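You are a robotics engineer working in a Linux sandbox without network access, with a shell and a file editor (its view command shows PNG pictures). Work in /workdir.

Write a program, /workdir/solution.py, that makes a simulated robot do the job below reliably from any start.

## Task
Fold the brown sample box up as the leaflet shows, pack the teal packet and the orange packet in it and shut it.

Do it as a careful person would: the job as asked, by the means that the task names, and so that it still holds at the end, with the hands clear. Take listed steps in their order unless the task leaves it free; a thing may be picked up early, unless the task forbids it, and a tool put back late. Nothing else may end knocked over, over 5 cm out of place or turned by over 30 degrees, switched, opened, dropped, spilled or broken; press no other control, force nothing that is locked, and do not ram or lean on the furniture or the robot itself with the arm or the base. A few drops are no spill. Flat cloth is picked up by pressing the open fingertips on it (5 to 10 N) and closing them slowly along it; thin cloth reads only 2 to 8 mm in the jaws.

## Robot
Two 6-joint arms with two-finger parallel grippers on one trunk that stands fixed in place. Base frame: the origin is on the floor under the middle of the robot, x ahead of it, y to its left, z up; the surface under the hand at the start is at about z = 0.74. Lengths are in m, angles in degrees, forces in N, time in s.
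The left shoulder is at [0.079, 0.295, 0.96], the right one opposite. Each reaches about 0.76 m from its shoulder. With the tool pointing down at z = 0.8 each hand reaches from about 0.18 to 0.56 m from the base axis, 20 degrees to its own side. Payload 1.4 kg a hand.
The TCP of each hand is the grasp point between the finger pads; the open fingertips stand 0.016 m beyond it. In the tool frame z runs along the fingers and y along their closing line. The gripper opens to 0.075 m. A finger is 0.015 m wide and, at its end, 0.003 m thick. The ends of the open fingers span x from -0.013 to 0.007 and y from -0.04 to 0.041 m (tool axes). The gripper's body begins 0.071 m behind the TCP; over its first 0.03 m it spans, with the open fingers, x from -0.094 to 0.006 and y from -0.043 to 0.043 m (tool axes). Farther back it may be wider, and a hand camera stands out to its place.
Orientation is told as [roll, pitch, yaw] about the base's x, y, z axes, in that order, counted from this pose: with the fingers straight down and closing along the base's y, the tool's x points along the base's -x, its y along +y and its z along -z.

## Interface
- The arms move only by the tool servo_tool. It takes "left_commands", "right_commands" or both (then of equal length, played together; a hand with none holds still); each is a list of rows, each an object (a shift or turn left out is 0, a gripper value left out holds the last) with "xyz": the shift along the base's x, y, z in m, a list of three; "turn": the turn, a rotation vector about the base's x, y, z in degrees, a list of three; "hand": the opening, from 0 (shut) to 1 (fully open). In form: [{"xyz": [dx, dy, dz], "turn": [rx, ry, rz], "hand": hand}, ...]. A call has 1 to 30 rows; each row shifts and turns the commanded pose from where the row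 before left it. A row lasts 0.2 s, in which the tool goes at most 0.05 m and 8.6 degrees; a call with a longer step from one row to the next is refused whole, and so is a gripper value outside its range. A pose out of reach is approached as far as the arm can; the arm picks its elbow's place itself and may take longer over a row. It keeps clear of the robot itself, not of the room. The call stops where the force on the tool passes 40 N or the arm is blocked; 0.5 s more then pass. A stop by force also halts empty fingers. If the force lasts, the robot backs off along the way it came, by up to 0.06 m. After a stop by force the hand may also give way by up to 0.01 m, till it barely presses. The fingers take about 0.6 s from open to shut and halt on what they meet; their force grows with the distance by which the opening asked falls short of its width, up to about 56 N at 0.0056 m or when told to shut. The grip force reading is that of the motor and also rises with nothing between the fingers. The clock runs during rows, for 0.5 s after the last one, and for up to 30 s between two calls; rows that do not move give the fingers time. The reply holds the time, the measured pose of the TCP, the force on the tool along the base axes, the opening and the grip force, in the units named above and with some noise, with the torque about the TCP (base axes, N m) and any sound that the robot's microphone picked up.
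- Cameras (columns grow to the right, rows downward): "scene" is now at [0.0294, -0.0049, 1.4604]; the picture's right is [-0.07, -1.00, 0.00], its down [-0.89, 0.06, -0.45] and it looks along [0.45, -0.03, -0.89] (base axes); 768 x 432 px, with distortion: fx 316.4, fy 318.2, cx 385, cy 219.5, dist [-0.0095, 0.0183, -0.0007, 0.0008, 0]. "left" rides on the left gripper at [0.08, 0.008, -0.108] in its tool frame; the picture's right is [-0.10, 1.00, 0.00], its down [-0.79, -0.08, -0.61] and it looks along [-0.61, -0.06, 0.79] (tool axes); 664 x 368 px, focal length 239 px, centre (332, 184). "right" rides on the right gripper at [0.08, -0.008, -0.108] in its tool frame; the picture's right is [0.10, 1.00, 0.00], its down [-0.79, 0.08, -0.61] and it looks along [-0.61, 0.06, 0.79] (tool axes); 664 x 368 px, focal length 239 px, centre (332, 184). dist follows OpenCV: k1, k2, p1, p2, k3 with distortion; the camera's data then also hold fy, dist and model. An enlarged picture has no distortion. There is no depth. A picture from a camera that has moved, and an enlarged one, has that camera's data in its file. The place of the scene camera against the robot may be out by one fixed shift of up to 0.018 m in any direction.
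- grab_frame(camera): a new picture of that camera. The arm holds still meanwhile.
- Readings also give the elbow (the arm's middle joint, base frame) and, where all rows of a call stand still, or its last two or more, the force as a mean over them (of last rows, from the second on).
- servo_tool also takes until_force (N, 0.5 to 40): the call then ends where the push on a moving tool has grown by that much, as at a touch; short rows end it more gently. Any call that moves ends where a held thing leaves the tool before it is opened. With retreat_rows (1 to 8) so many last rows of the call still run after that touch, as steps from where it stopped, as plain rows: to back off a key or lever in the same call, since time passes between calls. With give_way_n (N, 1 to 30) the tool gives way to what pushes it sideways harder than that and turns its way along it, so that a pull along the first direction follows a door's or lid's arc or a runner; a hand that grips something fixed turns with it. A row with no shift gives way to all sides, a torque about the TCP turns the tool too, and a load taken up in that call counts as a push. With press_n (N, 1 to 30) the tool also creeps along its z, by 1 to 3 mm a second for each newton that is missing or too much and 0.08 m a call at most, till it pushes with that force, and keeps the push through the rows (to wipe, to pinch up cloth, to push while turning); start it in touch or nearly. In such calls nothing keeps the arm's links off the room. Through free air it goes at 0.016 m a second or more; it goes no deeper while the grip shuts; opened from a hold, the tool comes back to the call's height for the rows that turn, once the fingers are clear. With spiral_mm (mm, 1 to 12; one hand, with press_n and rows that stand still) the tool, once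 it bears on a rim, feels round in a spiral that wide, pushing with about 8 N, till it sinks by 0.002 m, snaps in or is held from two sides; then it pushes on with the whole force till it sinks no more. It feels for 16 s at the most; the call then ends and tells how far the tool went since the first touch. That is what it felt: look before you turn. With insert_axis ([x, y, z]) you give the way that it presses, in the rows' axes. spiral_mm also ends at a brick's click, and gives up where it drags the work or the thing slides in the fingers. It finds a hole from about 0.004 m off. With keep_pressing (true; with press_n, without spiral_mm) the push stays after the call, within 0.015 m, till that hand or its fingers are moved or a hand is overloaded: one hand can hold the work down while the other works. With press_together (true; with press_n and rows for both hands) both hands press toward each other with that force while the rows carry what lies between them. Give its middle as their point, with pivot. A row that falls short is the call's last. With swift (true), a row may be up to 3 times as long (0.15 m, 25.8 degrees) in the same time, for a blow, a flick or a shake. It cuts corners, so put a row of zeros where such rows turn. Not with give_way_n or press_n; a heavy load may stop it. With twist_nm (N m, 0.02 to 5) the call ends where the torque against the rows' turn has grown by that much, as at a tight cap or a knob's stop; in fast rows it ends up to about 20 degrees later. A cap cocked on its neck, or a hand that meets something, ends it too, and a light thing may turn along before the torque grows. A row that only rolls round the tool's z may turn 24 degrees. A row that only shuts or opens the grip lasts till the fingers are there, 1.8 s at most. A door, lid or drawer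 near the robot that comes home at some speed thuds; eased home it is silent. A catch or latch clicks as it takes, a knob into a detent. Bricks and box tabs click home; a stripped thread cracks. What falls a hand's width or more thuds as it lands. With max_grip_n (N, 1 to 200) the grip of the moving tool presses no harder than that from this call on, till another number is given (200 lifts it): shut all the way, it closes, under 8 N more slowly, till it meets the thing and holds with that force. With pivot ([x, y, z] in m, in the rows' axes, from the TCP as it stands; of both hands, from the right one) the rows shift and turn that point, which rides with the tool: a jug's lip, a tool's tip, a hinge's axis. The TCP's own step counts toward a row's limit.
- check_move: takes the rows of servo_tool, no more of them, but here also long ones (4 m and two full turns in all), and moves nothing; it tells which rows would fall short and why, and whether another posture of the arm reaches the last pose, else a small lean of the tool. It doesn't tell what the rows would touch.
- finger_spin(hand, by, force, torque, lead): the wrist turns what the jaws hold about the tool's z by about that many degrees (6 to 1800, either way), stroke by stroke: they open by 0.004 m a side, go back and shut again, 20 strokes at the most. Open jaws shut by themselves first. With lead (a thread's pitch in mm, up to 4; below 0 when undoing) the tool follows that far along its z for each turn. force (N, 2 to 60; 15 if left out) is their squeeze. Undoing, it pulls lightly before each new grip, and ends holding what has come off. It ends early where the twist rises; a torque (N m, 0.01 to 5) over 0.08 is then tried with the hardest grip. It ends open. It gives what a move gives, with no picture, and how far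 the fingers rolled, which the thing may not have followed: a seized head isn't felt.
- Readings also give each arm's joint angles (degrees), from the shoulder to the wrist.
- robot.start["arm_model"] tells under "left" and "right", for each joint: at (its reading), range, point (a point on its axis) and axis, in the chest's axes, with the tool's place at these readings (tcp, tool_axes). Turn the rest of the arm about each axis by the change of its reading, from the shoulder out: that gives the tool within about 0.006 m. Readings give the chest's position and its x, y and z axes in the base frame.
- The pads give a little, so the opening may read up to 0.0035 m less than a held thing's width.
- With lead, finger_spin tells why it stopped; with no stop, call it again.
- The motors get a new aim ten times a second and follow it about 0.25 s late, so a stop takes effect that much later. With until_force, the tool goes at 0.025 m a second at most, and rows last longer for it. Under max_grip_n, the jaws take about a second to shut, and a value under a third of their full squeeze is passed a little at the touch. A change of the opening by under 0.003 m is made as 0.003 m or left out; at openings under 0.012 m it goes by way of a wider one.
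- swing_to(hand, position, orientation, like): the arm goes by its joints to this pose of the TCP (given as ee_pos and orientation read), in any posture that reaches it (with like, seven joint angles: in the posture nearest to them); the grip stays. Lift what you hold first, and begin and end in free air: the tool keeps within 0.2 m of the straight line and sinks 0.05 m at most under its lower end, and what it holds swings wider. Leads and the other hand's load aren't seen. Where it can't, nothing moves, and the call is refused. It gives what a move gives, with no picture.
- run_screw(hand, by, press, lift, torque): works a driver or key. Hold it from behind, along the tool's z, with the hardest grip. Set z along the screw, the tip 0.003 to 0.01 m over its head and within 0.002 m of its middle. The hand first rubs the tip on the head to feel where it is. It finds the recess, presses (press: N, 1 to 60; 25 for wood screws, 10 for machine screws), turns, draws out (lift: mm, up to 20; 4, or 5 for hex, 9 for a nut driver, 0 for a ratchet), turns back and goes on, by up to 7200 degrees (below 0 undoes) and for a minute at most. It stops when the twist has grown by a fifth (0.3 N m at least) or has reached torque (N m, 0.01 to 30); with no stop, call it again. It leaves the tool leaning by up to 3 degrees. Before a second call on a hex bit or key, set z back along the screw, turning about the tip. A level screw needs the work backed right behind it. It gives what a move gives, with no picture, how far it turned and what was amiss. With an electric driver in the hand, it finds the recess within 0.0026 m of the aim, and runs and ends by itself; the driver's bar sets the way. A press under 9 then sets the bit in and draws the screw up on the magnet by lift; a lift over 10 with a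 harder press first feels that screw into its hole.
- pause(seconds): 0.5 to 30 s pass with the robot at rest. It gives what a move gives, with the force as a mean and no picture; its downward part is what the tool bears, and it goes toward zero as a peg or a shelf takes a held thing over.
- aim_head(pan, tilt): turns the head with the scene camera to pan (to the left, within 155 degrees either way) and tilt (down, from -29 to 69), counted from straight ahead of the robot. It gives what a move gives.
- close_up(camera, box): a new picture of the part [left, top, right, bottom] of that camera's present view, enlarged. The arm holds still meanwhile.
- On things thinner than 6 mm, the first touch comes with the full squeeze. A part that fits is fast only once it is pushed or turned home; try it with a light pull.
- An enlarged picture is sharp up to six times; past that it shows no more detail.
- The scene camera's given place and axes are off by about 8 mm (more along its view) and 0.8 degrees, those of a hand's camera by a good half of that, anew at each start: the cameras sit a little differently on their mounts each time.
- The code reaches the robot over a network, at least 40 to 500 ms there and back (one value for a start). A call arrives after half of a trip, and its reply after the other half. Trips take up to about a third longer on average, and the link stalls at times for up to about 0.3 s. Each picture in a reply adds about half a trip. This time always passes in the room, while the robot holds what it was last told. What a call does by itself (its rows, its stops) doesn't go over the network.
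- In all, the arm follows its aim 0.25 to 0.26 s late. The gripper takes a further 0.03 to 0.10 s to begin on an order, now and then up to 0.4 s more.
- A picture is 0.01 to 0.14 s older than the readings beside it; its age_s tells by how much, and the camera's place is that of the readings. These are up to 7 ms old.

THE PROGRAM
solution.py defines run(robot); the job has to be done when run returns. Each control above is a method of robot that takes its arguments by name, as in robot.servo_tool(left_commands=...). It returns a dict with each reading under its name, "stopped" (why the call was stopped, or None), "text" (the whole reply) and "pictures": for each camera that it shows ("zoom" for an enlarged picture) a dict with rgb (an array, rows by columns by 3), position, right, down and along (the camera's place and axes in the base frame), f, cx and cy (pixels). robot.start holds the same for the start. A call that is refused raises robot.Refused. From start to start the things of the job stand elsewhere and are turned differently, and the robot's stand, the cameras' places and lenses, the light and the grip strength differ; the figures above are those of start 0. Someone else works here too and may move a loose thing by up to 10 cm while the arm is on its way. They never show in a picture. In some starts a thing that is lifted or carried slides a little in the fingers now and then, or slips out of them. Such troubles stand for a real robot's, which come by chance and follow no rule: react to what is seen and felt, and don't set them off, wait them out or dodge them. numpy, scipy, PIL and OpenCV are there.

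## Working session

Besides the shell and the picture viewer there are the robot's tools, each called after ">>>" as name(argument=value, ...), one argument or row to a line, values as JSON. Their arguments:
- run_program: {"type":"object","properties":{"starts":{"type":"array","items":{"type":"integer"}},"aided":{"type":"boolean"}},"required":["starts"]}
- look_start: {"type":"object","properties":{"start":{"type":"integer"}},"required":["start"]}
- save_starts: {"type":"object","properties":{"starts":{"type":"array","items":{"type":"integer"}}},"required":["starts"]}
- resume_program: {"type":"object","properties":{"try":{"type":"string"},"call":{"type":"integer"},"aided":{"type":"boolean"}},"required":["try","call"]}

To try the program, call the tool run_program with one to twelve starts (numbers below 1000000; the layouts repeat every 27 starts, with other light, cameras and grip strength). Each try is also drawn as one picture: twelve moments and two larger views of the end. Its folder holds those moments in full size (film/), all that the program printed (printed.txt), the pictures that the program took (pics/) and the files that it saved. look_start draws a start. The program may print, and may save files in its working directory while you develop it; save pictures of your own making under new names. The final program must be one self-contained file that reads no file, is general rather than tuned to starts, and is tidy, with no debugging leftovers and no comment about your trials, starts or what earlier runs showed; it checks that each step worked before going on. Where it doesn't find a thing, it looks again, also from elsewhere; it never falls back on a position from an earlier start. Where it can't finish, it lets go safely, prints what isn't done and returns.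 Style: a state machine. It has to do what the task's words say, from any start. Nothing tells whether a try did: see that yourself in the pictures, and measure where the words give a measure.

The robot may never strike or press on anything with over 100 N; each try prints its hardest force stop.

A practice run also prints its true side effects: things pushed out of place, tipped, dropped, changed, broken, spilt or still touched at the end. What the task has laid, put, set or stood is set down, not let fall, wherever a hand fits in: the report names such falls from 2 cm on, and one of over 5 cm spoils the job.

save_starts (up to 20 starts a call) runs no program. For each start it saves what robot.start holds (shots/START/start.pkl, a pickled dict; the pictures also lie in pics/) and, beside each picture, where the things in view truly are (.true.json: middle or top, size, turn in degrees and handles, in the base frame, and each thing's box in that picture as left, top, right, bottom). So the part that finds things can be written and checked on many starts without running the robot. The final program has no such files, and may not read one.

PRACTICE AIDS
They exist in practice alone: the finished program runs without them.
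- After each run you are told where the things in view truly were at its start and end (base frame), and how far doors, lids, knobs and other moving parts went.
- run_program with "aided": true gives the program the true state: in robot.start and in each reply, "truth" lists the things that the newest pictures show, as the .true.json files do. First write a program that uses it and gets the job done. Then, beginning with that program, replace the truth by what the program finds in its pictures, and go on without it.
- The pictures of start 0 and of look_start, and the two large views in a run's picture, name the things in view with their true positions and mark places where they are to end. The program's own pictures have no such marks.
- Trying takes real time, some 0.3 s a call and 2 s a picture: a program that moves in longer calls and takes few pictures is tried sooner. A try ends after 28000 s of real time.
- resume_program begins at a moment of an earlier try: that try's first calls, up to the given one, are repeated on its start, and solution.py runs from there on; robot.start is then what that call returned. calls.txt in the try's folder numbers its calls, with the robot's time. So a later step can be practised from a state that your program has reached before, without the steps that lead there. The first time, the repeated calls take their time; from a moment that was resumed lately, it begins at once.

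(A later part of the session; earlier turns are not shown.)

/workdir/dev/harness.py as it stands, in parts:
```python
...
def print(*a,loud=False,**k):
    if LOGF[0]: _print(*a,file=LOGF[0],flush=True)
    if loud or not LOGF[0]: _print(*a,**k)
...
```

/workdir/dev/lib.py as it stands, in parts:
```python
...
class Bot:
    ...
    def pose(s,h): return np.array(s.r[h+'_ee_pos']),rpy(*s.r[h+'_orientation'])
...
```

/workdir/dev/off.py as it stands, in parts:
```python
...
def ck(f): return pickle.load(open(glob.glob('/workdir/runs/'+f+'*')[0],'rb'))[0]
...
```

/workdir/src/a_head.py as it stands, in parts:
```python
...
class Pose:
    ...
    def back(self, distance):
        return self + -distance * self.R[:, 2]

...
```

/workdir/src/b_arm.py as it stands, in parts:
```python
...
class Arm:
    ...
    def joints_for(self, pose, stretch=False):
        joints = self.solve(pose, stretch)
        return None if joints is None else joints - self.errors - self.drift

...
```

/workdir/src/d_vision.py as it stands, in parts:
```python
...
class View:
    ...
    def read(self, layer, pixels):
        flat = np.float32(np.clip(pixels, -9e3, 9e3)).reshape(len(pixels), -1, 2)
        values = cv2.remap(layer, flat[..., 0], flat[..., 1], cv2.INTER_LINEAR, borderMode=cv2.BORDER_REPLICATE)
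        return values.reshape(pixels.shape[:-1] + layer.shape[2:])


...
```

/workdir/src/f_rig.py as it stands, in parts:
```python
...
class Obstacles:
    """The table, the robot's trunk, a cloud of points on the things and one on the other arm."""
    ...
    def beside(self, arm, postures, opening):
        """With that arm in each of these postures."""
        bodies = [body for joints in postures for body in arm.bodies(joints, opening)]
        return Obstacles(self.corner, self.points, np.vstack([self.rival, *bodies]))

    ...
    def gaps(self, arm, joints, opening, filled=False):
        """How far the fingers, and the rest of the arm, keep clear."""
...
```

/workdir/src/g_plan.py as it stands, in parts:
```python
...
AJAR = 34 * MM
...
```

>>> run_program(
  starts=[161,112,134,110,127,9],
  aided=true,
)

```text
start 161: the program ran to its end; ended at 831 s after 384 calls; force stops 0; side effects: none; picture: runs/107_start161/film.png
truly, at the start (base frame, m): brown sample box middle [0.472, -0.08, 0.741], turned 84.0 degrees; teal packet middle [0.3, 0.198, 0.749], turned 8.0 degrees; brown sample box inside top [0.471, -0.08, 0.743], turned 84.0 degrees; orange packet middle [0.539, 0.164, 0.749], turned -137.0 degrees; spool of white cord middle [0.45, 0.31, 0.763], turned 180.0 degrees; brown sample box right back ear middle [0.398, 0.024, 0.741], turned to 0.0 degrees (shut 90.0, open 0.0); brown sample box right lid wing middle [0.313, 0.022, 0.741], turned to 0.0 degrees (shut 90.0, open 0.0); brown sample box right side middle [0.483, 0.015, 0.741], turned to -0.0 degrees (shut 90.0, open 0.0); brown sample box lid middle [0.307, -0.062, 0.741], turned to -0.0 degrees (shut 90.0, open 0.0); brown sample box back wall middle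 [0.387, -0.071, 0.741], turned to -0.0 degrees (shut 90.0, open 0.0); brown sample box lid flap middle [0.232, -0.054, 0.741], turned to 0.0 degrees (shut 90.0, open 0.0); brown sample box right front ear middle [0.569, 0.005, 0.741], turned to -0.0 degrees (shut 90.0, open 0.0); brown sample box left lid wing middle [0.295, -0.146, 0.741], turned to 0.0 degrees (shut 90.0, open 0.0); brown sample box front wall middle [0.557, -0.089, 0.741], turned to -0.0 degrees (shut 90.0, open 0.0); brown sample box left back ear middle [0.377, -0.166, 0.741], turned to 0.0 degrees (shut 90.0, open 0.0); brown sample box wall top middle [0.585, -0.092, 0.741], turned to -0.0 degrees (shut 90.0, open 0.0)
truly, at the end (base frame, m): brown sample box middle [0.419, -0.034, 0.742], turned -166.0 degrees; teal packet middle [0.3, 0.198, 0.749], turned 8.0 degrees; brown sample box inside top [0.42, -0.036, 0.743], turned -166.0 degrees; orange packet middle [0.539, 0.164, 0.749], turned -137.0 degrees; brown sample box inner wall middle [0.385, 0.102, 0.742], turned to 0.0 degrees (shut 90.0, open 0.0); brown sample box wall top middle [0.392, 0.076, 0.742], turned to -0.0 degrees (shut 90.0, open 0.0); brown sample box front wall middle [0.398, 0.049, 0.742], turned to 0.2 degrees (shut 90.0, open 0.0); brown sample box right front ear middle [0.362, 0.012, 0.768], turned to 90.3 degrees (shut 90.0, open 0.0); brown sample box left front ear middle [0.447, 0.032, 0.766], turned to 92.7 degrees (shut 90.0, open 0.0); brown sample box lid middle [0.46, -0.195, 0.741], turned to -0.0 degrees (shut 90.0, open 0.0); brown sample box right back ear middle [0.388, -0.101, 0.768], turned to 92.0 degrees (shut 90.0, open 0.0); brown sample box right lid wing middle [0.379, -0.219, 0.742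], turned to 0.5 degrees (shut 90.0, open 0.0); brown sample box back wall middle [0.44, -0.117, 0.742], turned to -0.5 degrees (shut 90.0, open 0.0); brown sample box left side middle [0.489, -0.016, 0.766], turned to 89.4 degrees (shut 90.0, open 0.0); brown sample box right side middle [0.348, -0.052, 0.766], turned to 85.7 degrees (shut 90.0, open 0.0); brown sample box lid flap middle [0.479, -0.269, 0.741], turned to 0.0 degrees (shut 90.0, open 0.0)
truly, parts that move: brown sample box right back ear turns from 90 (shut) to 0 (open) degrees: 0 at the start, -13.2 to 153.7 on the way, 92 at the end; brown sample box right lid wing turns from 90 (shut) to 0 (open) degrees: 0 at the start, 0 to 0.5 on the way, 0.5 at the end; brown sample box right side turns from 90 (shut) to 0 (open) degrees: -0 at the start, -0 to 142.6 on the way, 85.7 at the end; brown sample box lid turns from 90 (shut) to 0 (open) degrees: -0 at the start, -0.1 to 2.8 on the way, -0 at the end; brown sample box back wall turns from 90 (shut) to 0 (open) degrees: -0 at the start, -0.9 to 2.9 on the way, -0.5 at the end; brown sample box lid flap turns from 90 (shut) to 0 (open) degrees: 0 at the start, 0 to 0 on the way, 0 at the end; brown sample box right front ear turns from 90 (shut) to 0 (open) degrees: -0 at the start, -12.9 to 151.1 on the way, 90.3 at the end; brown sample box left lid wing turns from 90 (shut) to 0 (open) degrees: 0 at the start, 0 to 0.2 on the way, 0.2 at the end
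TRUE [0.2, -0.0, 0.0, -0.5, -0.0, 0.0] [[55.0, -250.0, 8.0], [-167.0, -154.0, 8.0]]
END 384 real=1340 survey calibrate first_sidex2 turn_round square_side turn_round first_side square_side turn_earx4 | ('(419,-28) yaw -164.7 s+=87 fe+=92 be+=92 s-=89 fe-=95 be-=93', 'gape', np.float64(180.0))

start 112: the program ran to its end; ended at 905 s after 353 calls; force stops 0; side effects: none; picture: runs/107_start112/film.png
truly, at the start (base frame, m): brown sample box middle [0.395, -0.08, 0.741], turned 65.0 degrees; teal packet middle [0.339, 0.148, 0.749], turned -72.0 degrees; brown sample box inside top [0.393, -0.079, 0.743], turned 65.0 degrees; orange packet middle [0.447, 0.124, 0.749], turned -124.0 degrees; brown sample box right lid wing middle [0.277, 0.068, 0.741], turned to 0.0 degrees (shut 90.0, open 0.0); brown sample box left back ear middle [0.277, -0.13, 0.741], turned to 0.0 degrees (shut 90.0, open 0.0); brown sample box left side middle [0.354, -0.167, 0.741], turned to -0.0 degrees (shut 90.0, open 0.0); brown sample box right back ear middle [0.358, 0.043, 0.741], turned to 0.0 degrees (shut 90.0, open 0.0); brown sample box back wall middle [0.317, -0.044, 0.741], turned to -0.0 degrees (shut 90.0, open 0.0); brown sample box left lid wing middle [0.206, -0.085, 0.741], turned to 0.0 degrees (shut 90.0, open 0.0); spool of white cord middle [0.45, 0.26, 0.763], turned 180.0 degrees; brown sample box left front ear middle [0.433, -0.204, 0.741], turned to -0.0 degrees (shut 90.0, open 0.0); brown sample box lid middle [0.244, -0.01, 0.741], turned to -0.0 degrees (shut 90.0, open 0.0); brown sample box lid flap middle [0.175, 0.023, 0.741], turned to -0.0 degrees (shut 90.0, open 0.0); brown sample box right side middle [0.435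, 0.007, 0.741], turned to -0.0 degrees (shut 90.0, open 0.0); brown sample box front wall middle [0.472, -0.116, 0.741], turned to -0.0 degrees (shut 90.0, open 0.0)
truly, at the end (base frame, m): brown sample box middle [0.384, -0.123, 0.742], turned -150.0 degrees; teal packet middle [0.339, 0.148, 0.749], turned -72.0 degrees; brown sample box inside top [0.385, -0.124, 0.744], turned -150.0 degrees; orange packet middle [0.447, 0.124, 0.749], turned -124.0 degrees; brown sample box inner wall middle [0.314, -0.001, 0.742], turned to 0.3 degrees (shut 90.0, open 0.0); brown sample box wall top middle [0.328, -0.025, 0.742], turned to 0.4 degrees (shut 90.0, open 0.0); brown sample box front wall middle [0.341, -0.048, 0.742], turned to -0.8 degrees (shut 90.0, open 0.0); brown sample box left front ear middle [0.393, -0.053, 0.767], turned to 93.7 degrees (shut 90.0, open 0.0); brown sample box right back ear middle [0.372, -0.196, 0.768], turned to 91.2 degrees (shut 90.0, open 0.0); brown sample box right front ear middle [0.317, -0.095, 0.768], turned to 90.9 degrees (shut 90.0, open 0.0); brown sample box right lid wing middle [0.394, -0.312, 0.741], turned to 0.8 degrees (shut 90.0, open 0.0); brown sample box back wall middle [0.426, -0.198, 0.742], turned to -0.2 degrees (shut 90.0, open 0.0); brown sample box lid middle [0.466, -0.267, 0.741], turned to 0.1 degrees (shut 90.0, open 0.0); brown sample box right side middle [0.32, -0.159, 0.766], turned to 85.5 degrees (shut 90.0, open 0.0); brown sample box left back ear middle [0.451, -0.15, 0.766], turned to 93.9 degrees (shut 90.0, open 0.0); brown sample box left side middle [0.446, -0.088, 0.766], turned to 89.3 degrees (shut 90.0, open 0.0)
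truly, parts that move: brown sample box right lid wing turns from 90 (shut) to 0 (open) degrees: 0 at the start, 0 to 0.8 on the way, 0.8 at the end; brown sample box left back ear turns from 90 (shut) to 0 (open) degrees: 0 at the start, -36.5 to 157 on the way, 93.9 at the end; brown sample box left side turns from 90 (shut) to 0 (open) degrees: -0 at the start, -0 to 150.3 on the way, 89.3 at the end; brown sample box right back ear turns from 90 (shut) to 0 (open) degrees: 0 at the start, -12.5 to 152.3 on the way, 91.2 at the end; brown sample box back wall turns from 90 (shut) to 0 (open) degrees: -0 at the start, -1.4 to 2.6 on the way, -0.2 at the end; brown sample box left lid wing turns from 90 (shut) to 0 (open) degrees: 0 at the start, 0 to 0.3 on the way, 0.3 at the end; brown sample box left front ear turns from 90 (shut) to 0 (open) degrees: -0 at the start, -36 to 156.7 on the way, 93.7 at the end; brown sample box lid turns from 90 (shut) to 0 (open) degrees: -0 at the start, -0.9 to 0.4 on the way, 0.1 at the end
TRUE [-0.8, 0.4, 0.3, -0.2, 0.1, 0.1] [[-94.0, -267.0, 7.0], [-178.0, -195.0, 7.0]]
END 353 real=1462 survey calibrate first_sidex2 turn_round square_side turn_round first_side square_side turn_earx4 | ('(380,-132) yaw -152.2 s+=87 fe+=92 be+=91 s-=89 fe-=94 be-=95', 'gape', np.float64(180.0))

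start 134: the program ran to its end; ended at 821 s after 371 calls; force stops 0; side effects: none; picture: runs/107_start134/film.png
truly, at the start (base frame, m): brown sample box middle [0.472, -0.08, 0.741], turned 84.0 degrees; teal packet middle [0.3, 0.198, 0.749], turned 8.0 degrees; brown sample box inside top [0.471, -0.08, 0.743], turned 84.0 degrees; orange packet middle [0.539, 0.164, 0.749], turned -137.0 degrees; brown sample box left lid wing middle [0.295, -0.146, 0.741], turned to 0.0 degrees (shut 90.0, open 0.0); brown sample box lid middle [0.307, -0.062, 0.741], turned to -0.0 degrees (shut 90.0, open 0.0); spool of white cord middle [0.45, 0.31, 0.763], turned 180.0 degrees; brown sample box left back ear middle [0.377, -0.166, 0.741], turned to 0.0 degrees (shut 90.0, open 0.0); brown sample box back wall middle [0.387, -0.071, 0.741], turned to -0.0 degrees (shut 90.0, open 0.0); brown sample box lid flap middle [0.232, -0.054, 0.741], turned to 0.0 degrees (shut 90.0, open 0.0); brown sample box right lid wing middle [0.313, 0.022, 0.741], turned to 0.0 degrees (shut 90.0, open 0.0); brown sample box left side middle [0.462, -0.175, 0.741], turned to -0.0 degrees (shut 90.0, open 0.0); brown sample box right back ear middle [0.398, 0.024, 0.741], turned to 0.0 degrees (shut 90.0, open 0.0); brown sample box right side middle [0.483, 0.015, 0.741], turned to -0.0 degrees (shut 90.0, open 0.0); brown sample box left front ear middle [0.549, -0.185, 0.741], turned to -0.0 degrees (shut 90.0, open 0.0); brown sample box front wall middle [0.557, -0.089, 0.741], turned to -0.0 degrees (shut 90.0, open 0.0)
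truly, at the end (base frame, m): brown sample box middle [0.423, -0.034, 0.742], turned -166.0 degrees; teal packet middle [0.3, 0.198, 0.749], turned 8.0 degrees; brown sample box inside top [0.424, -0.036, 0.743], turned -166.0 degrees; orange packet middle [0.539, 0.164, 0.749], turned -137.0 degrees; brown sample box inner wall middle [0.388, 0.102, 0.742], turned to 0.1 degrees (shut 90.0, open 0.0); brown sample box wall top middle [0.395, 0.075, 0.742], turned to -0.0 degrees (shut 90.0, open 0.0); brown sample box front wall middle [0.402, 0.049, 0.742], turned to 0.1 degrees (shut 90.0, open 0.0); brown sample box right front ear middle [0.366, 0.012, 0.768], turned to 89.1 degrees (shut 90.0, open 0.0); brown sample box left front ear middle [0.451, 0.032, 0.766], turned to 92.3 degrees (shut 90.0, open 0.0); brown sample box lid middle [0.465, -0.195, 0.741], turned to 0.1 degrees (shut 90.0, open 0.0); brown sample box right back ear middle [0.393, -0.102, 0.768], turned to 91.1 degrees (shut 90.0, open 0.0); brown sample box right lid wing middle [0.384, -0.219, 0.742], turned to 0.4 degrees (shut 90.0, open 0.0); brown sample box back wall middle [0.445, -0.117, 0.742], turned to -0.3 degrees (shut 90.0, open 0.0); brown sample box lid flap middle [0.484, -0.269, 0.741], turned to 0.0 degrees (shut 90.0, open 0.0); brown sample box left back ear middle [0.481, -0.077, 0.766], turned to 94.0 degrees (shut 90.0, open 0.0); brown sample box right side middle [0.352, -0.053, 0.766], turned to 85.6 degrees (shut 90.0, open 0.0)
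truly, parts that move: brown sample box left lid wing turns from 90 (shut) to 0 (open) degrees: 0 at the start, 0 to 0.1 on the way, 0.1 at the end; brown sample box lid turns from 90 (shut) to 0 (open) degrees: -0 at the start, -0.2 to 3 on the way, 0.1 at the end; brown sample box left back ear turns from 90 (shut) to 0 (open) degrees: 0 at the start, -38.1 to 157 on the way, 94 at the end; brown sample box back wall turns from 90 (shut) to 0 (open) degrees: -0 at the start, -0.8 to 2.8 on the way, -0.3 at the end; brown sample box lid flap turns from 90 (shut) to 0 (open) degrees: 0 at the start, 0 to 0.1 on the way, 0 at the end; brown sample box right lid wing turns from 90 (shut) to 0 (open) degrees: 0 at the start, 0 to 0.4 on the way, 0.4 at the end; brown sample box left side turns from 90 (shut) to 0 (open) degrees: -0 at the start, -0 to 150.7 on the way, 88.3 at the end; brown sample box right back ear turns from 90 (shut) to 0 (open) degrees: 0 at the start, -12.9 to 152.2 on the way, 91.1 at the end
TRUE [0.1, -0.0, 0.1, -0.3, 0.1, 0.0] [[57.0, -250.0, 8.0], [-163.0, -152.0, 8.0]]
END 371 real=1262 survey calibrate first_sidex2 turn_round square_side turn_round first_side square_side turn_earx4 | ('(423,-27) yaw -164.3 s+=87 fe+=89 be+=91 s-=88 fe-=96 be-=94', 'gape', np.float64(180.0))

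start 110: the program ran to its end; ended at 904 s after 369 calls; force stops 0; side effects: none; picture: runs/107_start110/film.png
truly, at the start (base frame, m): brown sample box middle [0.452, -0.204, 0.741], turned -88.0 degrees; teal packet middle [0.411, 0.045, 0.749], turned -56.0 degrees; brown sample box inside top [0.453, -0.204, 0.743], turned -88.0 degrees; orange packet middle [0.56, -0.015, 0.749], turned 22.0 degrees; spool of white cord middle [0.55, 0.16, 0.763], turned 180.0 degrees; brown sample box left front ear middle [0.361, -0.112, 0.741], turned to -0.0 degrees (shut 90.0, open 0.0); brown sample box left side middle [0.448, -0.108, 0.741], turned to -0.0 degrees (shut 90.0, open 0.0); brown sample box right front ear middle [0.368, -0.303, 0.741], turned to -0.0 degrees (shut 90.0, open 0.0); brown sample box left back ear middle [0.533, -0.105, 0.741], turned to 0.0 degrees (shut 90.0, open 0.0); brown sample box wall top middle [0.339, -0.209, 0.741], turned to -0.0 degrees (shut 90.0, open 0.0); brown sample box front wall middle [0.366, -0.207, 0.741], turned to -0.0 degrees (shut 90.0, open 0.0); brown sample box inner wall middle [0.312, -0.21, 0.741], turned to -0.0 degrees (shut 90.0, open 0.0); brown sample box right side middle [0.455, -0.3, 0.741], turned to -0.0 degrees (shut 90.0, open 0.0); brown sample box left lid wing middle [0.617, -0.113, 0.741], turned to 0.0 degrees (shut 90.0, open 0.0); brown sample box back wall middle [0.537, -0.201, 0.741], turned to -0.0 degrees (shut 90.0, open 0.0); brown sample box right back ear middle [0.541, -0.296, 0.741], turned to 0.0 degrees (shut 90.0, open 0.0)
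truly, at the end (base frame, m): brown sample box middle [0.471, -0.174, 0.742], turned -151.0 degrees; teal packet middle [0.411, 0.045, 0.749], turned -56.0 degrees; brown sample box inside top [0.472, -0.176, 0.743], turned -151.0 degrees; orange packet middle [0.56, -0.015, 0.749], turned 22.0 degrees; brown sample box inner wall middle [0.402, -0.052, 0.742], turned to 0.1 degrees (shut 90.0, open 0.0); brown sample box wall top middle [0.415, -0.076, 0.742], turned to -0.1 degrees (shut 90.0, open 0.0); brown sample box front wall middle [0.429, -0.1, 0.742], turned to 0.0 degrees (shut 90.0, open 0.0); brown sample box left front ear middle [0.481, -0.103, 0.767], turned to 93.0 degrees (shut 90.0, open 0.0); brown sample box right back ear middle [0.461, -0.247, 0.765], turned to 90.8 degrees (shut 90.0, open 0.0); brown sample box right front ear middle [0.406, -0.145, 0.765], turned to 91.4 degrees (shut 90.0, open 0.0); brown sample box right lid wing middle [0.48, -0.363, 0.742], turned to 1.3 degrees (shut 90.0, open 0.0); brown sample box right side middle [0.409, -0.21, 0.766], turned to 90.2 degrees (shut 90.0, open 0.0); brown sample box back wall middle [0.513, -0.249, 0.742], turned to -0.2 degrees (shut 90.0, open 0.0); brown sample box lid middle [0.553, -0.319, 0.742], turned to 0.3 degrees (shut 90.0, open 0.0); brown sample box left back ear middle [0.539, -0.201, 0.767], turned to 93.4 degrees (shut 90.0, open 0.0); brown sample box left side middle [0.535, -0.139, 0.766], turned to 86.1 degrees (shut 90.0, open 0.0)
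truly, parts that move: brown sample box left front ear turns from 90 (shut) to 0 (open) degrees: -0 at the start, -15.4 to 155.6 on the way, 93 at the end; brown sample box left side turns from 90 (shut) to 0 (open) degrees: -0 at the start, -0 to 143.6 on the way, 86.1 at the end; brown sample box right front ear turns from 90 (shut) to 0 (open) degrees: -0 at the start, -32.8 to 153 on the way, 91.4 at the end; brown sample box left back ear turns from 90 (shut) to 0 (open) degrees: 0 at the start, -16.3 to 156.2 on the way, 93.4 at the end; brown sample box wall top turns from 90 (shut) to 0 (open) degrees: -0 at the start, -0.1 to 0.2 on the way, -0.1 at the end; brown sample box front wall turns from 90 (shut) to 0 (open) degrees: -0 at the start, -3.4 to 5.5 on the way, 0 at the end; brown sample box inner wall turns from 90 (shut) to 0 (open) degrees: -0 at the start, -0 to 0.3 on the way, 0.1 at the end; brown sample box right side turns from 90 (shut) to 0 (open) degrees: -0 at the start, -0 to 149.6 on the way, 90.2 at the end
TRUE [0.0, -0.1, 0.1, -0.2, 0.3, 0.2] [[-58.0, -212.0, 8.0], [-157.0, -86.0, 8.0]]
END 369 real=1421 survey calibrate first_sidex2 second_side square_sidex2 turn_earx4 | ('(467,-168) yaw -150.0 s+=90 fe+=92 be+=91 s-=86 fe-=94 be-=93', 'gape', np.float64(180.0))

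start 127: the program ran to its end; ended at 809 s after 346 calls; force stops 0; side effects: none; picture: runs/107_start127/film.png
truly, at the start (base frame, m): brown sample box middle [0.267, -0.008, 0.741], turned -96.0 degrees; teal packet middle [0.292, 0.202, 0.749], turned 68.0 degrees; brown sample box inside top [0.268, -0.008, 0.743], turned -96.0 degrees; orange packet middle [0.509, 0.177, 0.749], turned 118.0 degrees; spool of white cord middle [0.4, 0.26, 0.763], turned -180.0 degrees; brown sample box right side middle [0.257, -0.103, 0.741], turned to -0.0 degrees (shut 90.0, open 0.0); brown sample box front wall middle [0.181, 0.001, 0.741], turned to -0.0 degrees (shut 90.0, open 0.0); brown sample box back wall middle [0.352, -0.017, 0.741], turned to -0.0 degrees (shut 90.0, open 0.0); brown sample box left side middle [0.276, 0.087, 0.741], turned to -0.0 degrees (shut 90.0, open 0.0); brown sample box right back ear middle [0.342, -0.112, 0.741], turned to 0.0 degrees (shut 90.0, open 0.0); brown sample box right front ear middle [0.17, -0.094, 0.741], turned to -0.0 degrees (shut 90.0, open 0.0); brown sample box left back ear middle [0.361, 0.078, 0.741], turned to 0.0 degrees (shut 90.0, open 0.0); brown sample box left front ear middle [0.189, 0.096, 0.741], turned to -0.0 degrees (shut 90.0, open 0.0); brown sample box lid middle [0.432, -0.025, 0.741], turned to -0.0 degrees (shut 90.0, open 0.0); brown sample box right lid wing middle [0.426, -0.109, 0.741], turned to 0.0 degrees (shut 90.0, open 0.0); brown sample box left lid wing middle [0.443, 0.059, 0.741], turned to 0.0 degrees (shut 90.0, open 0.0)
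truly, at the end (base frame, m): brown sample box middle [0.382, -0.022, 0.742], turned 150.0 degrees; teal packet middle [0.292, 0.202, 0.749], turned 68.0 degrees; brown sample box inside top [0.381, -0.023, 0.743], turned 150.0 degrees; orange packet middle [0.509, 0.177, 0.749], turned 118.0 degrees; brown sample box lid flap middle [0.26, -0.231, 0.742], turned to 1.4 degrees (shut 90.0, open 0.0); brown sample box lid middle [0.298, -0.165, 0.741], turned to 0.0 degrees (shut 90.0, open 0.0); brown sample box left lid wing middle [0.37, -0.21, 0.742], turned to 0.4 degrees (shut 90.0, open 0.0); brown sample box right lid wing middle [0.224, -0.125, 0.742], turned to 1.3 degrees (shut 90.0, open 0.0); brown sample box back wall middle [0.339, -0.096, 0.742], turned to -0.0 degrees (shut 90.0, open 0.0); brown sample box left back ear middle [0.393, -0.095, 0.768], turned to 91.9 degrees (shut 90.0, open 0.0); brown sample box right front ear middle [0.374, 0.049, 0.766], turned to 91.3 degrees (shut 90.0, open 0.0); brown sample box right back ear middle [0.314, -0.049, 0.766], turned to 90.3 degrees (shut 90.0, open 0.0); brown sample box right side middle [0.32, 0.014, 0.766], turned to 89.7 degrees (shut 90.0, open 0.0); brown sample box front wall middle [0.425, 0.052, 0.742], turned to 0.8 degrees (shut 90.0, open 0.0); brown sample box wall top middle [0.439, 0.076, 0.742], turned to -0.0 degrees (shut 90.0, open 0.0); brown sample box left front ear middle [0.449, 0.006, 0.768], turned to 90.6 degrees (shut 90.0, open 0.0)
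truly, parts that move: brown sample box right side turns from 90 (shut) to 0 (open) degrees: -0 at the start, -0 to 148.9 on the way, 89.7 at the end; brown sample box front wall turns from 90 (shut) to 0 (open) degrees: -0 at the start, -0 to 7.1 on the way, 0.8 at the end; brown sample box back wall turns from 90 (shut) to 0 (open) degrees: -0 at the start, -8.5 to 6.1 on the way, -0 at the end; brown sample box left side turns from 90 (shut) to 0 (open) degrees: -0 at the start, -0 to 142 on the way, 85.2 at the end; brown sample box right back ear turns from 90 (shut) to 0 (open) degrees: 0 at the start, -30.1 to 151 on the way, 90.3 at the end; brown sample box right front ear turns from 90 (shut) to 0 (open) degrees: -0 at the start, -29.4 to 152.7 on the way, 91.3 at the end; brown sample box left back ear turns from 90 (shut) to 0 (open) degrees: 0 at the start, -11.9 to 153.8 on the way, 91.9 at the end; brown sample box left front ear turns from 90 (shut) to 0 (open) degrees: -0 at the start, -11.6 to 151.7 on the way, 90.6 at the end
TRUE [0.8, -0.0, 0.0, -0.0, 0.0, 1.4] [[187.0, -141.0, 8.0], [-15.0, -225.0, 8.0]]
END 346 real=1328 survey calibrate first_sidex4 second_side square_sidex2 turn_earx4 | ('(386,-12) yaw 150.7 s+=90 fe+=93 be+=90 s-=85 fe-=92 be-=93', 'gape', np.float64(180.0))

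start 9: the program ran to its end; ended at 950 s after 417 calls; force stops 0; side effects: none; picture: runs/107_start9/film.png
truly, at the start (base frame, m): brown sample box middle [0.372, -0.024, 0.741], turned -61.0 degrees; teal packet middle [0.271, 0.181, 0.749], turned -42.0 degrees; brown sample box inside top [0.373, -0.023, 0.743], turned -61.0 degrees; orange packet middle [0.385, 0.163, 0.749], turned 124.0 degrees; spool of white cord middle [0.45, 0.26, 0.763], turned 180.0 degrees; brown sample box left back ear middle [0.399, 0.101, 0.741], turned to 0.0 degrees (shut 90.0, open 0.0); brown sample box left side middle [0.325, 0.059, 0.741], turned to -0.0 degrees (shut 90.0, open 0.0); brown sample box left lid wing middle [0.478, 0.132, 0.741], turned to 0.0 degrees (shut 90.0, open 0.0); brown sample box left front ear middle [0.249, 0.016, 0.741], turned to -0.0 degrees (shut 90.0, open 0.0); brown sample box back wall middle [0.447, 0.018, 0.741], turned to -0.0 degrees (shut 90.0, open 0.0); brown sample box lid middle [0.517, 0.057, 0.741], turned to -0.0 degrees (shut 90.0, open 0.0); brown sample box lid flap middle [0.583, 0.094, 0.741], turned to 0.0 degrees (shut 90.0, open 0.0); brown sample box right front ear middle [0.342, -0.15, 0.741], turned to -0.0 degrees (shut 90.0, open 0.0); brown sample box front wall middle [0.297, -0.066, 0.741], turned to -0.0 degrees (shut 90.0, open 0.0); brown sample box wall top middle [0.273, -0.08, 0.741], turned to -0.0 degrees (shut 90.0, open 0.0); brown sample box inner wall middle [0.249, -0.093, 0.741], turned to 0.0 degrees (shut 90.0, open 0.0)
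truly, at the end (base frame, m): brown sample box middle [0.462, -0.127, 0.742], turned -150.0 degrees; teal packet middle [0.271, 0.181, 0.749], turned -42.0 degrees; brown sample box inside top [0.462, -0.128, 0.743], turned -150.0 degrees; orange packet middle [0.385, 0.163, 0.749], turned 124.0 degrees; brown sample box inner wall middle [0.392, -0.005, 0.742], turned to 0.1 degrees (shut 90.0, open 0.0); brown sample box wall top middle [0.405, -0.029, 0.742], turned to -0.1 degrees (shut 90.0, open 0.0); brown sample box front wall middle [0.419, -0.052, 0.742], turned to 0.2 degrees (shut 90.0, open 0.0); brown sample box right front ear middle [0.396, -0.097, 0.765], turned to 90.6 degrees (shut 90.0, open 0.0); brown sample box left front ear middle [0.471, -0.055, 0.768], turned to 90.6 degrees (shut 90.0, open 0.0); brown sample box right back ear middle [0.452, -0.199, 0.766], turned to 91.1 degrees (shut 90.0, open 0.0); brown sample box right lid wing middle [0.472, -0.316, 0.742], turned to 1.3 degrees (shut 90.0, open 0.0); brown sample box right side middle [0.4, -0.162, 0.766], turned to 90.7 degrees (shut 90.0, open 0.0); brown sample box back wall middle [0.504, -0.201, 0.742], turned to -0.4 degrees (shut 90.0, open 0.0); brown sample box lid middle [0.544, -0.271, 0.741], turned to -0.0 degrees (shut 90.0, open 0.0); brown sample box left side middle [0.525, -0.091, 0.766], turned to 85.8 degrees (shut 90.0, open 0.0); brown sample box left back ear middle [0.53, -0.154, 0.768], turned to 90.9 degrees (shut 90.0, open 0.0)
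truly, parts that move: brown sample box left back ear turns from 90 (shut) to 0 (open) degrees: 0 at the start, -14.3 to 152.2 on the way, 90.9 at the end; brown sample box left side turns from 90 (shut) to 0 (open) degrees: -0 at the start, -0 to 143.1 on the way, 85.8 at the end; brown sample box left lid wing turns from 90 (shut) to 0 (open) degrees: 0 at the start, 0 to 0.6 on the way, 0.5 at the end; brown sample box left front ear turns from 90 (shut) to 0 (open) degrees: -0 at the start, -14 to 151.8 on the way, 90.6 at the end; brown sample box back wall turns from 90 (shut) to 0 (open) degrees: -0 at the start, -1.8 to 4 on the way, -0.4 at the end; brown sample box lid turns from 90 (shut) to 0 (open) degrees: -0 at the start, -0 to 3.4 on the way, -0 at the end; brown sample box lid flap turns from 90 (shut) to 0 (open) degrees: 0 at the start, 0 to 0.4 on the way, 0.4 at the end; brown sample box right front ear turns from 90 (shut) to 0 (open) degrees: -0 at the start, -36.4 to 151.7 on the way, 90.6 at the end
TROUBLE [289] turn_ear: a move led out of reach ['overbend', 'let_go', 'withdraw', 'follow', 'drive', 'play', 'after_shortfall']
TRUE [0.2, -0.1, 0.1, -0.4, -0.0, 0.4] [[13.0, -358.0, 8.0], [-76.0, -285.0, 8.0]]
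END 417 real=1482 survey calibrate first_sidex6 second_side square_sidex2 turn_ear recover turn_earx3 | ('(463,-122) yaw -149.7 s+=91 fe+=93 be+=90 s-=86 fe-=92 be-=89', 'gape', np.float64(180.0))
```

```bash
cd /workdir && sed -n 1,50p runs/107_start9/log.txt | cut -c1-200; grep -n "TROUBLE" -B14 -A6 runs/107_start9/log.txt | cut -c1-220
```

```text
=== 6 t=5 real=8 calibrate (372,-24) yaw -61.0 
  cal 19 L [ 0.9 -0.3  0.9 -0.   0.2 -0.3] [-1.  -0.7 -5.5] R [ 0.8 -0.2  0.6 -1.7 -0.8 -1.8] [ 1.1  3.  -0.4] head [-3.5  2.4 -7.2] miss [0.8 3.4 1.9 2.4 3.  2.7 2.9 3.2 3.6 2.1 1.  2.5 1.9 1.6 1.3 2
 [50] blank (372,-21) yaw -59.8  | T (372,-24) yaw -61.0 
=== 50 t=105 real=119 first_side (372,-24) yaw -61.0 
 [60] look m=0.48/503 moved 19,3 err 1.0 3.3 0.9 r[0,1,0]
=== 60 t=127 real=150 first_side (389,-112) yaw -57.9 
 [71] look m=0.47/536 moved 13,1 err 1.7 3.5 0.9 r[1,1,0]
=== 71 t=146 real=174 first_side (394,-133) yaw -57.2 
 [86] look m=0.49/543 moved 14,0 err 1.5 3.5 0.9 r[1,1,0]
=== 86 t=167 real=198 first_side (395,-134) yaw -57.1 
 [97] look m=0.49/453 moved 13,0 err 1.5 3.4 1.0 r[1,2,1]
=== 97 t=185 real=220 first_side (396,-135) yaw -57.2 
 [109] look m=0.48/479 moved 10,0 err 1.5 3.4 0.7 r[1,1,0]
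=== 109 t=204 real=244 first_side (397,-138) yaw -56.8 
 [109] pinch right side+ (23, 35, -40, 1)
 [114] look m=0.41/432 moved 0,0 err 1.6 3.6 0.7 r[,2,-1,,2]
 [131] look m=0.49/486 moved 7,1 err 1.6 3.3 1.0 s+=50/50 fe+=0/0 be+=-1/0 r[,1,,2,-1]
=== 131 t=243 real=305 second_side (397,-101) yaw -55.9 s+=50
 [131] carry to [ 0.38  -0.105] -80
 [131] pinch right side+ (23, 25, -15, 1)
 [136] look m=0.49/465 moved 0,0 err 1.7 3.2 1.0 r[,2,-1,,0]
 [153] look m=0.51/467 moved 8,1 err 1.5 3.2 0.9 r[-1,,2,,0]
 [153] pinch right side+ (23, 0, -15, 1)
 [158] look m=0.51/446 moved 0,0 err 1.5 3.0 0.9 r[,1,-1,,1]
 [168] look m=0.46/559 moved 6,4 err 1.0 2.6 1.1 s+=36/36 l[,0,-1,,2] r[1,1,0]
 [168] pinch left side- (23, -20, 0, -1)
 [172] look m=0.45/565 moved 1,1 err 1.6 2.4 1.2 l[,0,-1,,0] r[1,0,0]
 [194] look m=0.48/536 moved 7,0 err 1.8 3.3 1.0 s+=39/44 s-=50/49 fe-=0/0 be-=0/1 l[-1,-1,-1] r[2,2,2]
 [197] look m=0.47/535 moved 0,0 err 1.8 3.0 1.0 s+=44/44 l[0,0,1] r[-2,,2,-1]
=== 197 t=338 real=456 square_side (374,-114) yaw -77.9 s+=44 s-=49
 [197] pinch right side+ (33, 0, -10, 1)
 [202] look m=0.52/465 moved 0,0 err 1.8 2.7 1.0 r[,2,-1,,1]
 [213] held 60 (376,-110) yaw -76.0 tilt 2 s+=150 fe+=-36 be+=-37 s-=49
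 [221] look m=0.55/487 moved 6,2 err 1.5 2.9 0.9 s+=90/90 fe+=-18/-19 be+=-19/-19 r[1,0,0]
=== 221 t=444 real=604 square_side (369,-112) yaw -76.1 s+=90 fe+=-19 be+=-19 s-=49
 [221] carry to [ 0.38  -0.145] -75
 [221] pinch right side+ (23, 0, 0, 1)
 [226] look m=0.53/407 moved 0,0 err 1.8 2.5 0.9 r[1,0,2]
 [237] look m=0.51/426 moved 4,1 err 2.0 3.0 0.8 r[,0,,2,-1]
 [237] pinch right side- (28, 0, 10, -1)
 [242] look m=0.56/218 moved 1,0 err 1.6 3.9 0.6 r[,1,,1,-1]
 [253] held 60 (374,-140) yaw -75.4 s+=90 fe+=-19 be+=-19 s-=143 fe-=-14 be-=-14
 [261] look m=0.57/483 moved 2,1 err 2.2 3.1 0.9 s-=87/86 fe-=0/-1 be-=-1/-1 r[1,1,0]
=== 261 t=562 real=778 turn_ear (374,-144) yaw -75.0 s+=90 fe+=-19 be+=-19 s-=86
 [269] pinch left front ear- (48, -3, -105, 1)
 [274] look m=0.50/256 moved 4,0 err 2.1 3.1 0.7 l[,2,,0,-4] r[0,0,1]
 [285] held 15 (380,-141) yaw -74.1 tilt 3 s+=90 fe+=-18 be+=-19 s-=90 fe-=152 b=2
   !! 289 servo_tool ['left OOR: row 3 (row 3: the arm would meet the other arm; short by 0.013 m and 0.0 degrees)']
TROUBLE [289] turn_ear: a move led out of reach ['overbend', 'let_go', 'withdraw', 'follow', 'drive', 'play', 'after_shortfall']
     l err [0. 0. 0.] [0. 0. 0.] w 0.0342 F [3.2, -5.5, -1.1]
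35-=== 221 t=444 real=604 square_side (369,-112) yaw -76.1 s+=90 fe+=-19 be+=-19 s-=49
36- [221] carry to [ 0.38  -0.145] -75
37- [221] pinch right side+ (23, 0, 0, 1)
38- [226] look m=0.53/407 moved 0,0 err 1.8 2.5 0.9 r[1,0,2]
39- [237] look m=0.51/426 moved 4,1 err 2.0 3.0 0.8 r[,0,,2,-1]
40- [237] pinch right side- (28, 0, 10, -1)
41- [242] look m=0.56/218 moved 1,0 err 1.6 3.9 0.6 r[,1,,1,-1]
42- [253] held 60 (374,-140) yaw -75.4 s+=90 fe+=-19 be+=-19 s-=143 fe-=-14 be-=-14
43- [261] look m=0.57/483 moved 2,1 err 2.2 3.1 0.9 s-=87/86 fe-=0/-1 be-=-1/-1 r[1,1,0]
44-=== 261 t=562 real=778 turn_ear (374,-144) yaw -75.0 s+=90 fe+=-19 be+=-19 s-=86
45- [269] pinch left front ear- (48, -3, -105, 1)
46- [274] look m=0.50/256 moved 4,0 err 2.1 3.1 0.7 l[,2,,0,-4] r[0,0,1]
47- [285] held 15 (380,-141) yaw -74.1 tilt 3 s+=90 fe+=-18 be+=-19 s-=90 fe-=152 b=2
48-   !! 289 servo_tool ['left OOR: row 3 (row 3: the arm would meet the other arm; short by 0.013 m and 0.0 degrees)']
49:TROUBLE [289] turn_ear: a move led out of reach ['overbend', 'let_go', 'withdraw', 'follow', 'drive', 'play', 'after_shortfall']
50-     l err [0. 0. 0.] [0. 0. 0.] w 0.0342 F [3.2, -5.5, -1.1]
51-     r err [ 3.   4.3 13.9] [ 1.8 -0.9  0.5] w 0.0 F [-1.4, -1.0, 7.7]
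52-turn_ear: a move led out of reach
53-=== 289 t=634 real=912 recover (380,-140) yaw -74.4 s+=90 fe+=-18 be+=-19 s-=86 fe-=91
54- [303] look m=0.54/724 moved 0,0 err 1.9 2.9 0.9 fe-=92/91 l[0,4,1] r[,2,-1,,1]
55-=== 303 t=664 real=941 turn_ear (394,-130) yaw -78.4 s+=90 fe+=-18 be+=-19 s-=85 fe-=91
```

```bash
cd /workdir && cat > dev/e11.py <<'EOF'
exec(open('/workdir/dev/off.py').read())
job=ck('107_start9/ck_0289');L,R_=job.rig.arms
print(L.joints.round(),R_.joints.round(),L.pose.p,R_.pose.p)
o=Obstacles(job.corner).beside(R_,[R_.joints],0.0)
print('now',o.gaps(L,L.joints,AJAR), Obstacles(job.corner).beside(L,[L.joints],AJAR).gaps(R_,R_.joints,0))
for d in(-.03,-.015,0,.013):
    q=L.joints_for(L.pose.back(d));print(d,o.gaps(L,q,AJAR),Obstacles(job.corner).beside(L,[q],AJAR).gaps(R_,R_.joints,0))
EOF
python3 dev/e11.py; grep -h "^END" runs/0[6-9]*/log.txt runs/10*/log.txt | grep -o "calibrate first_side[x0-9]*" | sort | uniq -c; grep -h "would meet the other" runs/*/log.txt | wc -l;  grep -n "def bodies" -B14 -A10 src/b_arm.py; grep -n "LINK_RADII" src/*.py | head -3
```

```text
[-59.  52.  68.  43.  -3.   8.] [ 8. 64. 63. 40. 18. 87.] [ 0.321 -0.118  0.803] [ 0.574 -0.126  0.759]
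now [0.045 0.01 ] [0.002 0.008]
-0.03 [0.016 0.029] [0.002 0.029]
-0.015 [0.031 0.02 ] [0.002 0.018]
0 [0.045 0.01 ] [0.002 0.008]
0.013 [0.058 0.   ] [ 0.002 -0.   ]
     49 calibrate first_sidex2
     67 calibrate first_sidex3
      9 calibrate first_sidex4
      1 calibrate first_sidex5
      1 calibrate first_sidex6
23
190-        path = [bounded(self.joints_for(pose, stretch=True)) for pose in poses]
191-        if any(self.pose_of(joints).apart(pose)[0] > tolerance for joints, pose in zip(path, poses)):
192-            raise Trouble(f"the {self.name} arm cannot reach that far")
193-        return path
194-
195-    def links(self, joints):
196-        """Points along the middle of the arm, from above the elbow to the motor that stands out from the wrist."""
197-        elbow, end, centre, _ = self.chain(joints + self.errors + self.drift)
198-        square = turn(toward(joints[0] + 90), -90)
199-        knee = elbow + (end - elbow) * 0.14 + square @ (end - elbow) * 0.17
200-        motor = centre + square @ (centre - end)
201-        return np.vstack([np.linspace(self.foot, elbow, 6)[3:], np.linspace(knee, end, 6),
202-                          np.linspace(end, centre, 3)[1:], np.linspace(centre, motor, 3)[1:]])
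203-
204:    def bodies(self, joints, opening):
205-        """The hand and forearm, each convex piece as a set of points."""
206-        fingers = [(solid.skin + [0, opening / 2, 0]) * [1, s, 1] for solid in FINGER for s in (1, -1)]
207-        pose, balls = self.pose_of(joints), self.links(joints)[:, None] + LINK_RADII[:, None, None] * BALL
208-        hand = [pose(piece) for piece in fingers + [solid.skin for solid in BODY]]
209-        return hand + list(np.hstack([balls[1:], balls[:-1]]))
210-
211-    def rows_to(self, joints):
212-        """The rows (mostly one) that bring the arm to these joints, led ahead by what friction holds back."""
213-        self.way = np.clip(self.way + (joints - self.wanted) / 0.15, -1, 1)
214-        self.wanted = joints
src/b_arm.py:14:LINK_RADII = np.array([42, 46, 60, 72, 56, 46, 42, 42, 50, 44, 36, 40, 40]) * MM
src/b_arm.py:207:        pose, balls = self.pose_of(joints), self.links(joints)[:, None] + LINK_RADII[:, None, None] * BALL
src/f_rig.py:35:        beyond = np.minimum(self.above_table(links), (links - TRUNK[-1])[:, ::2].max(1)) - LINK_RADII
```

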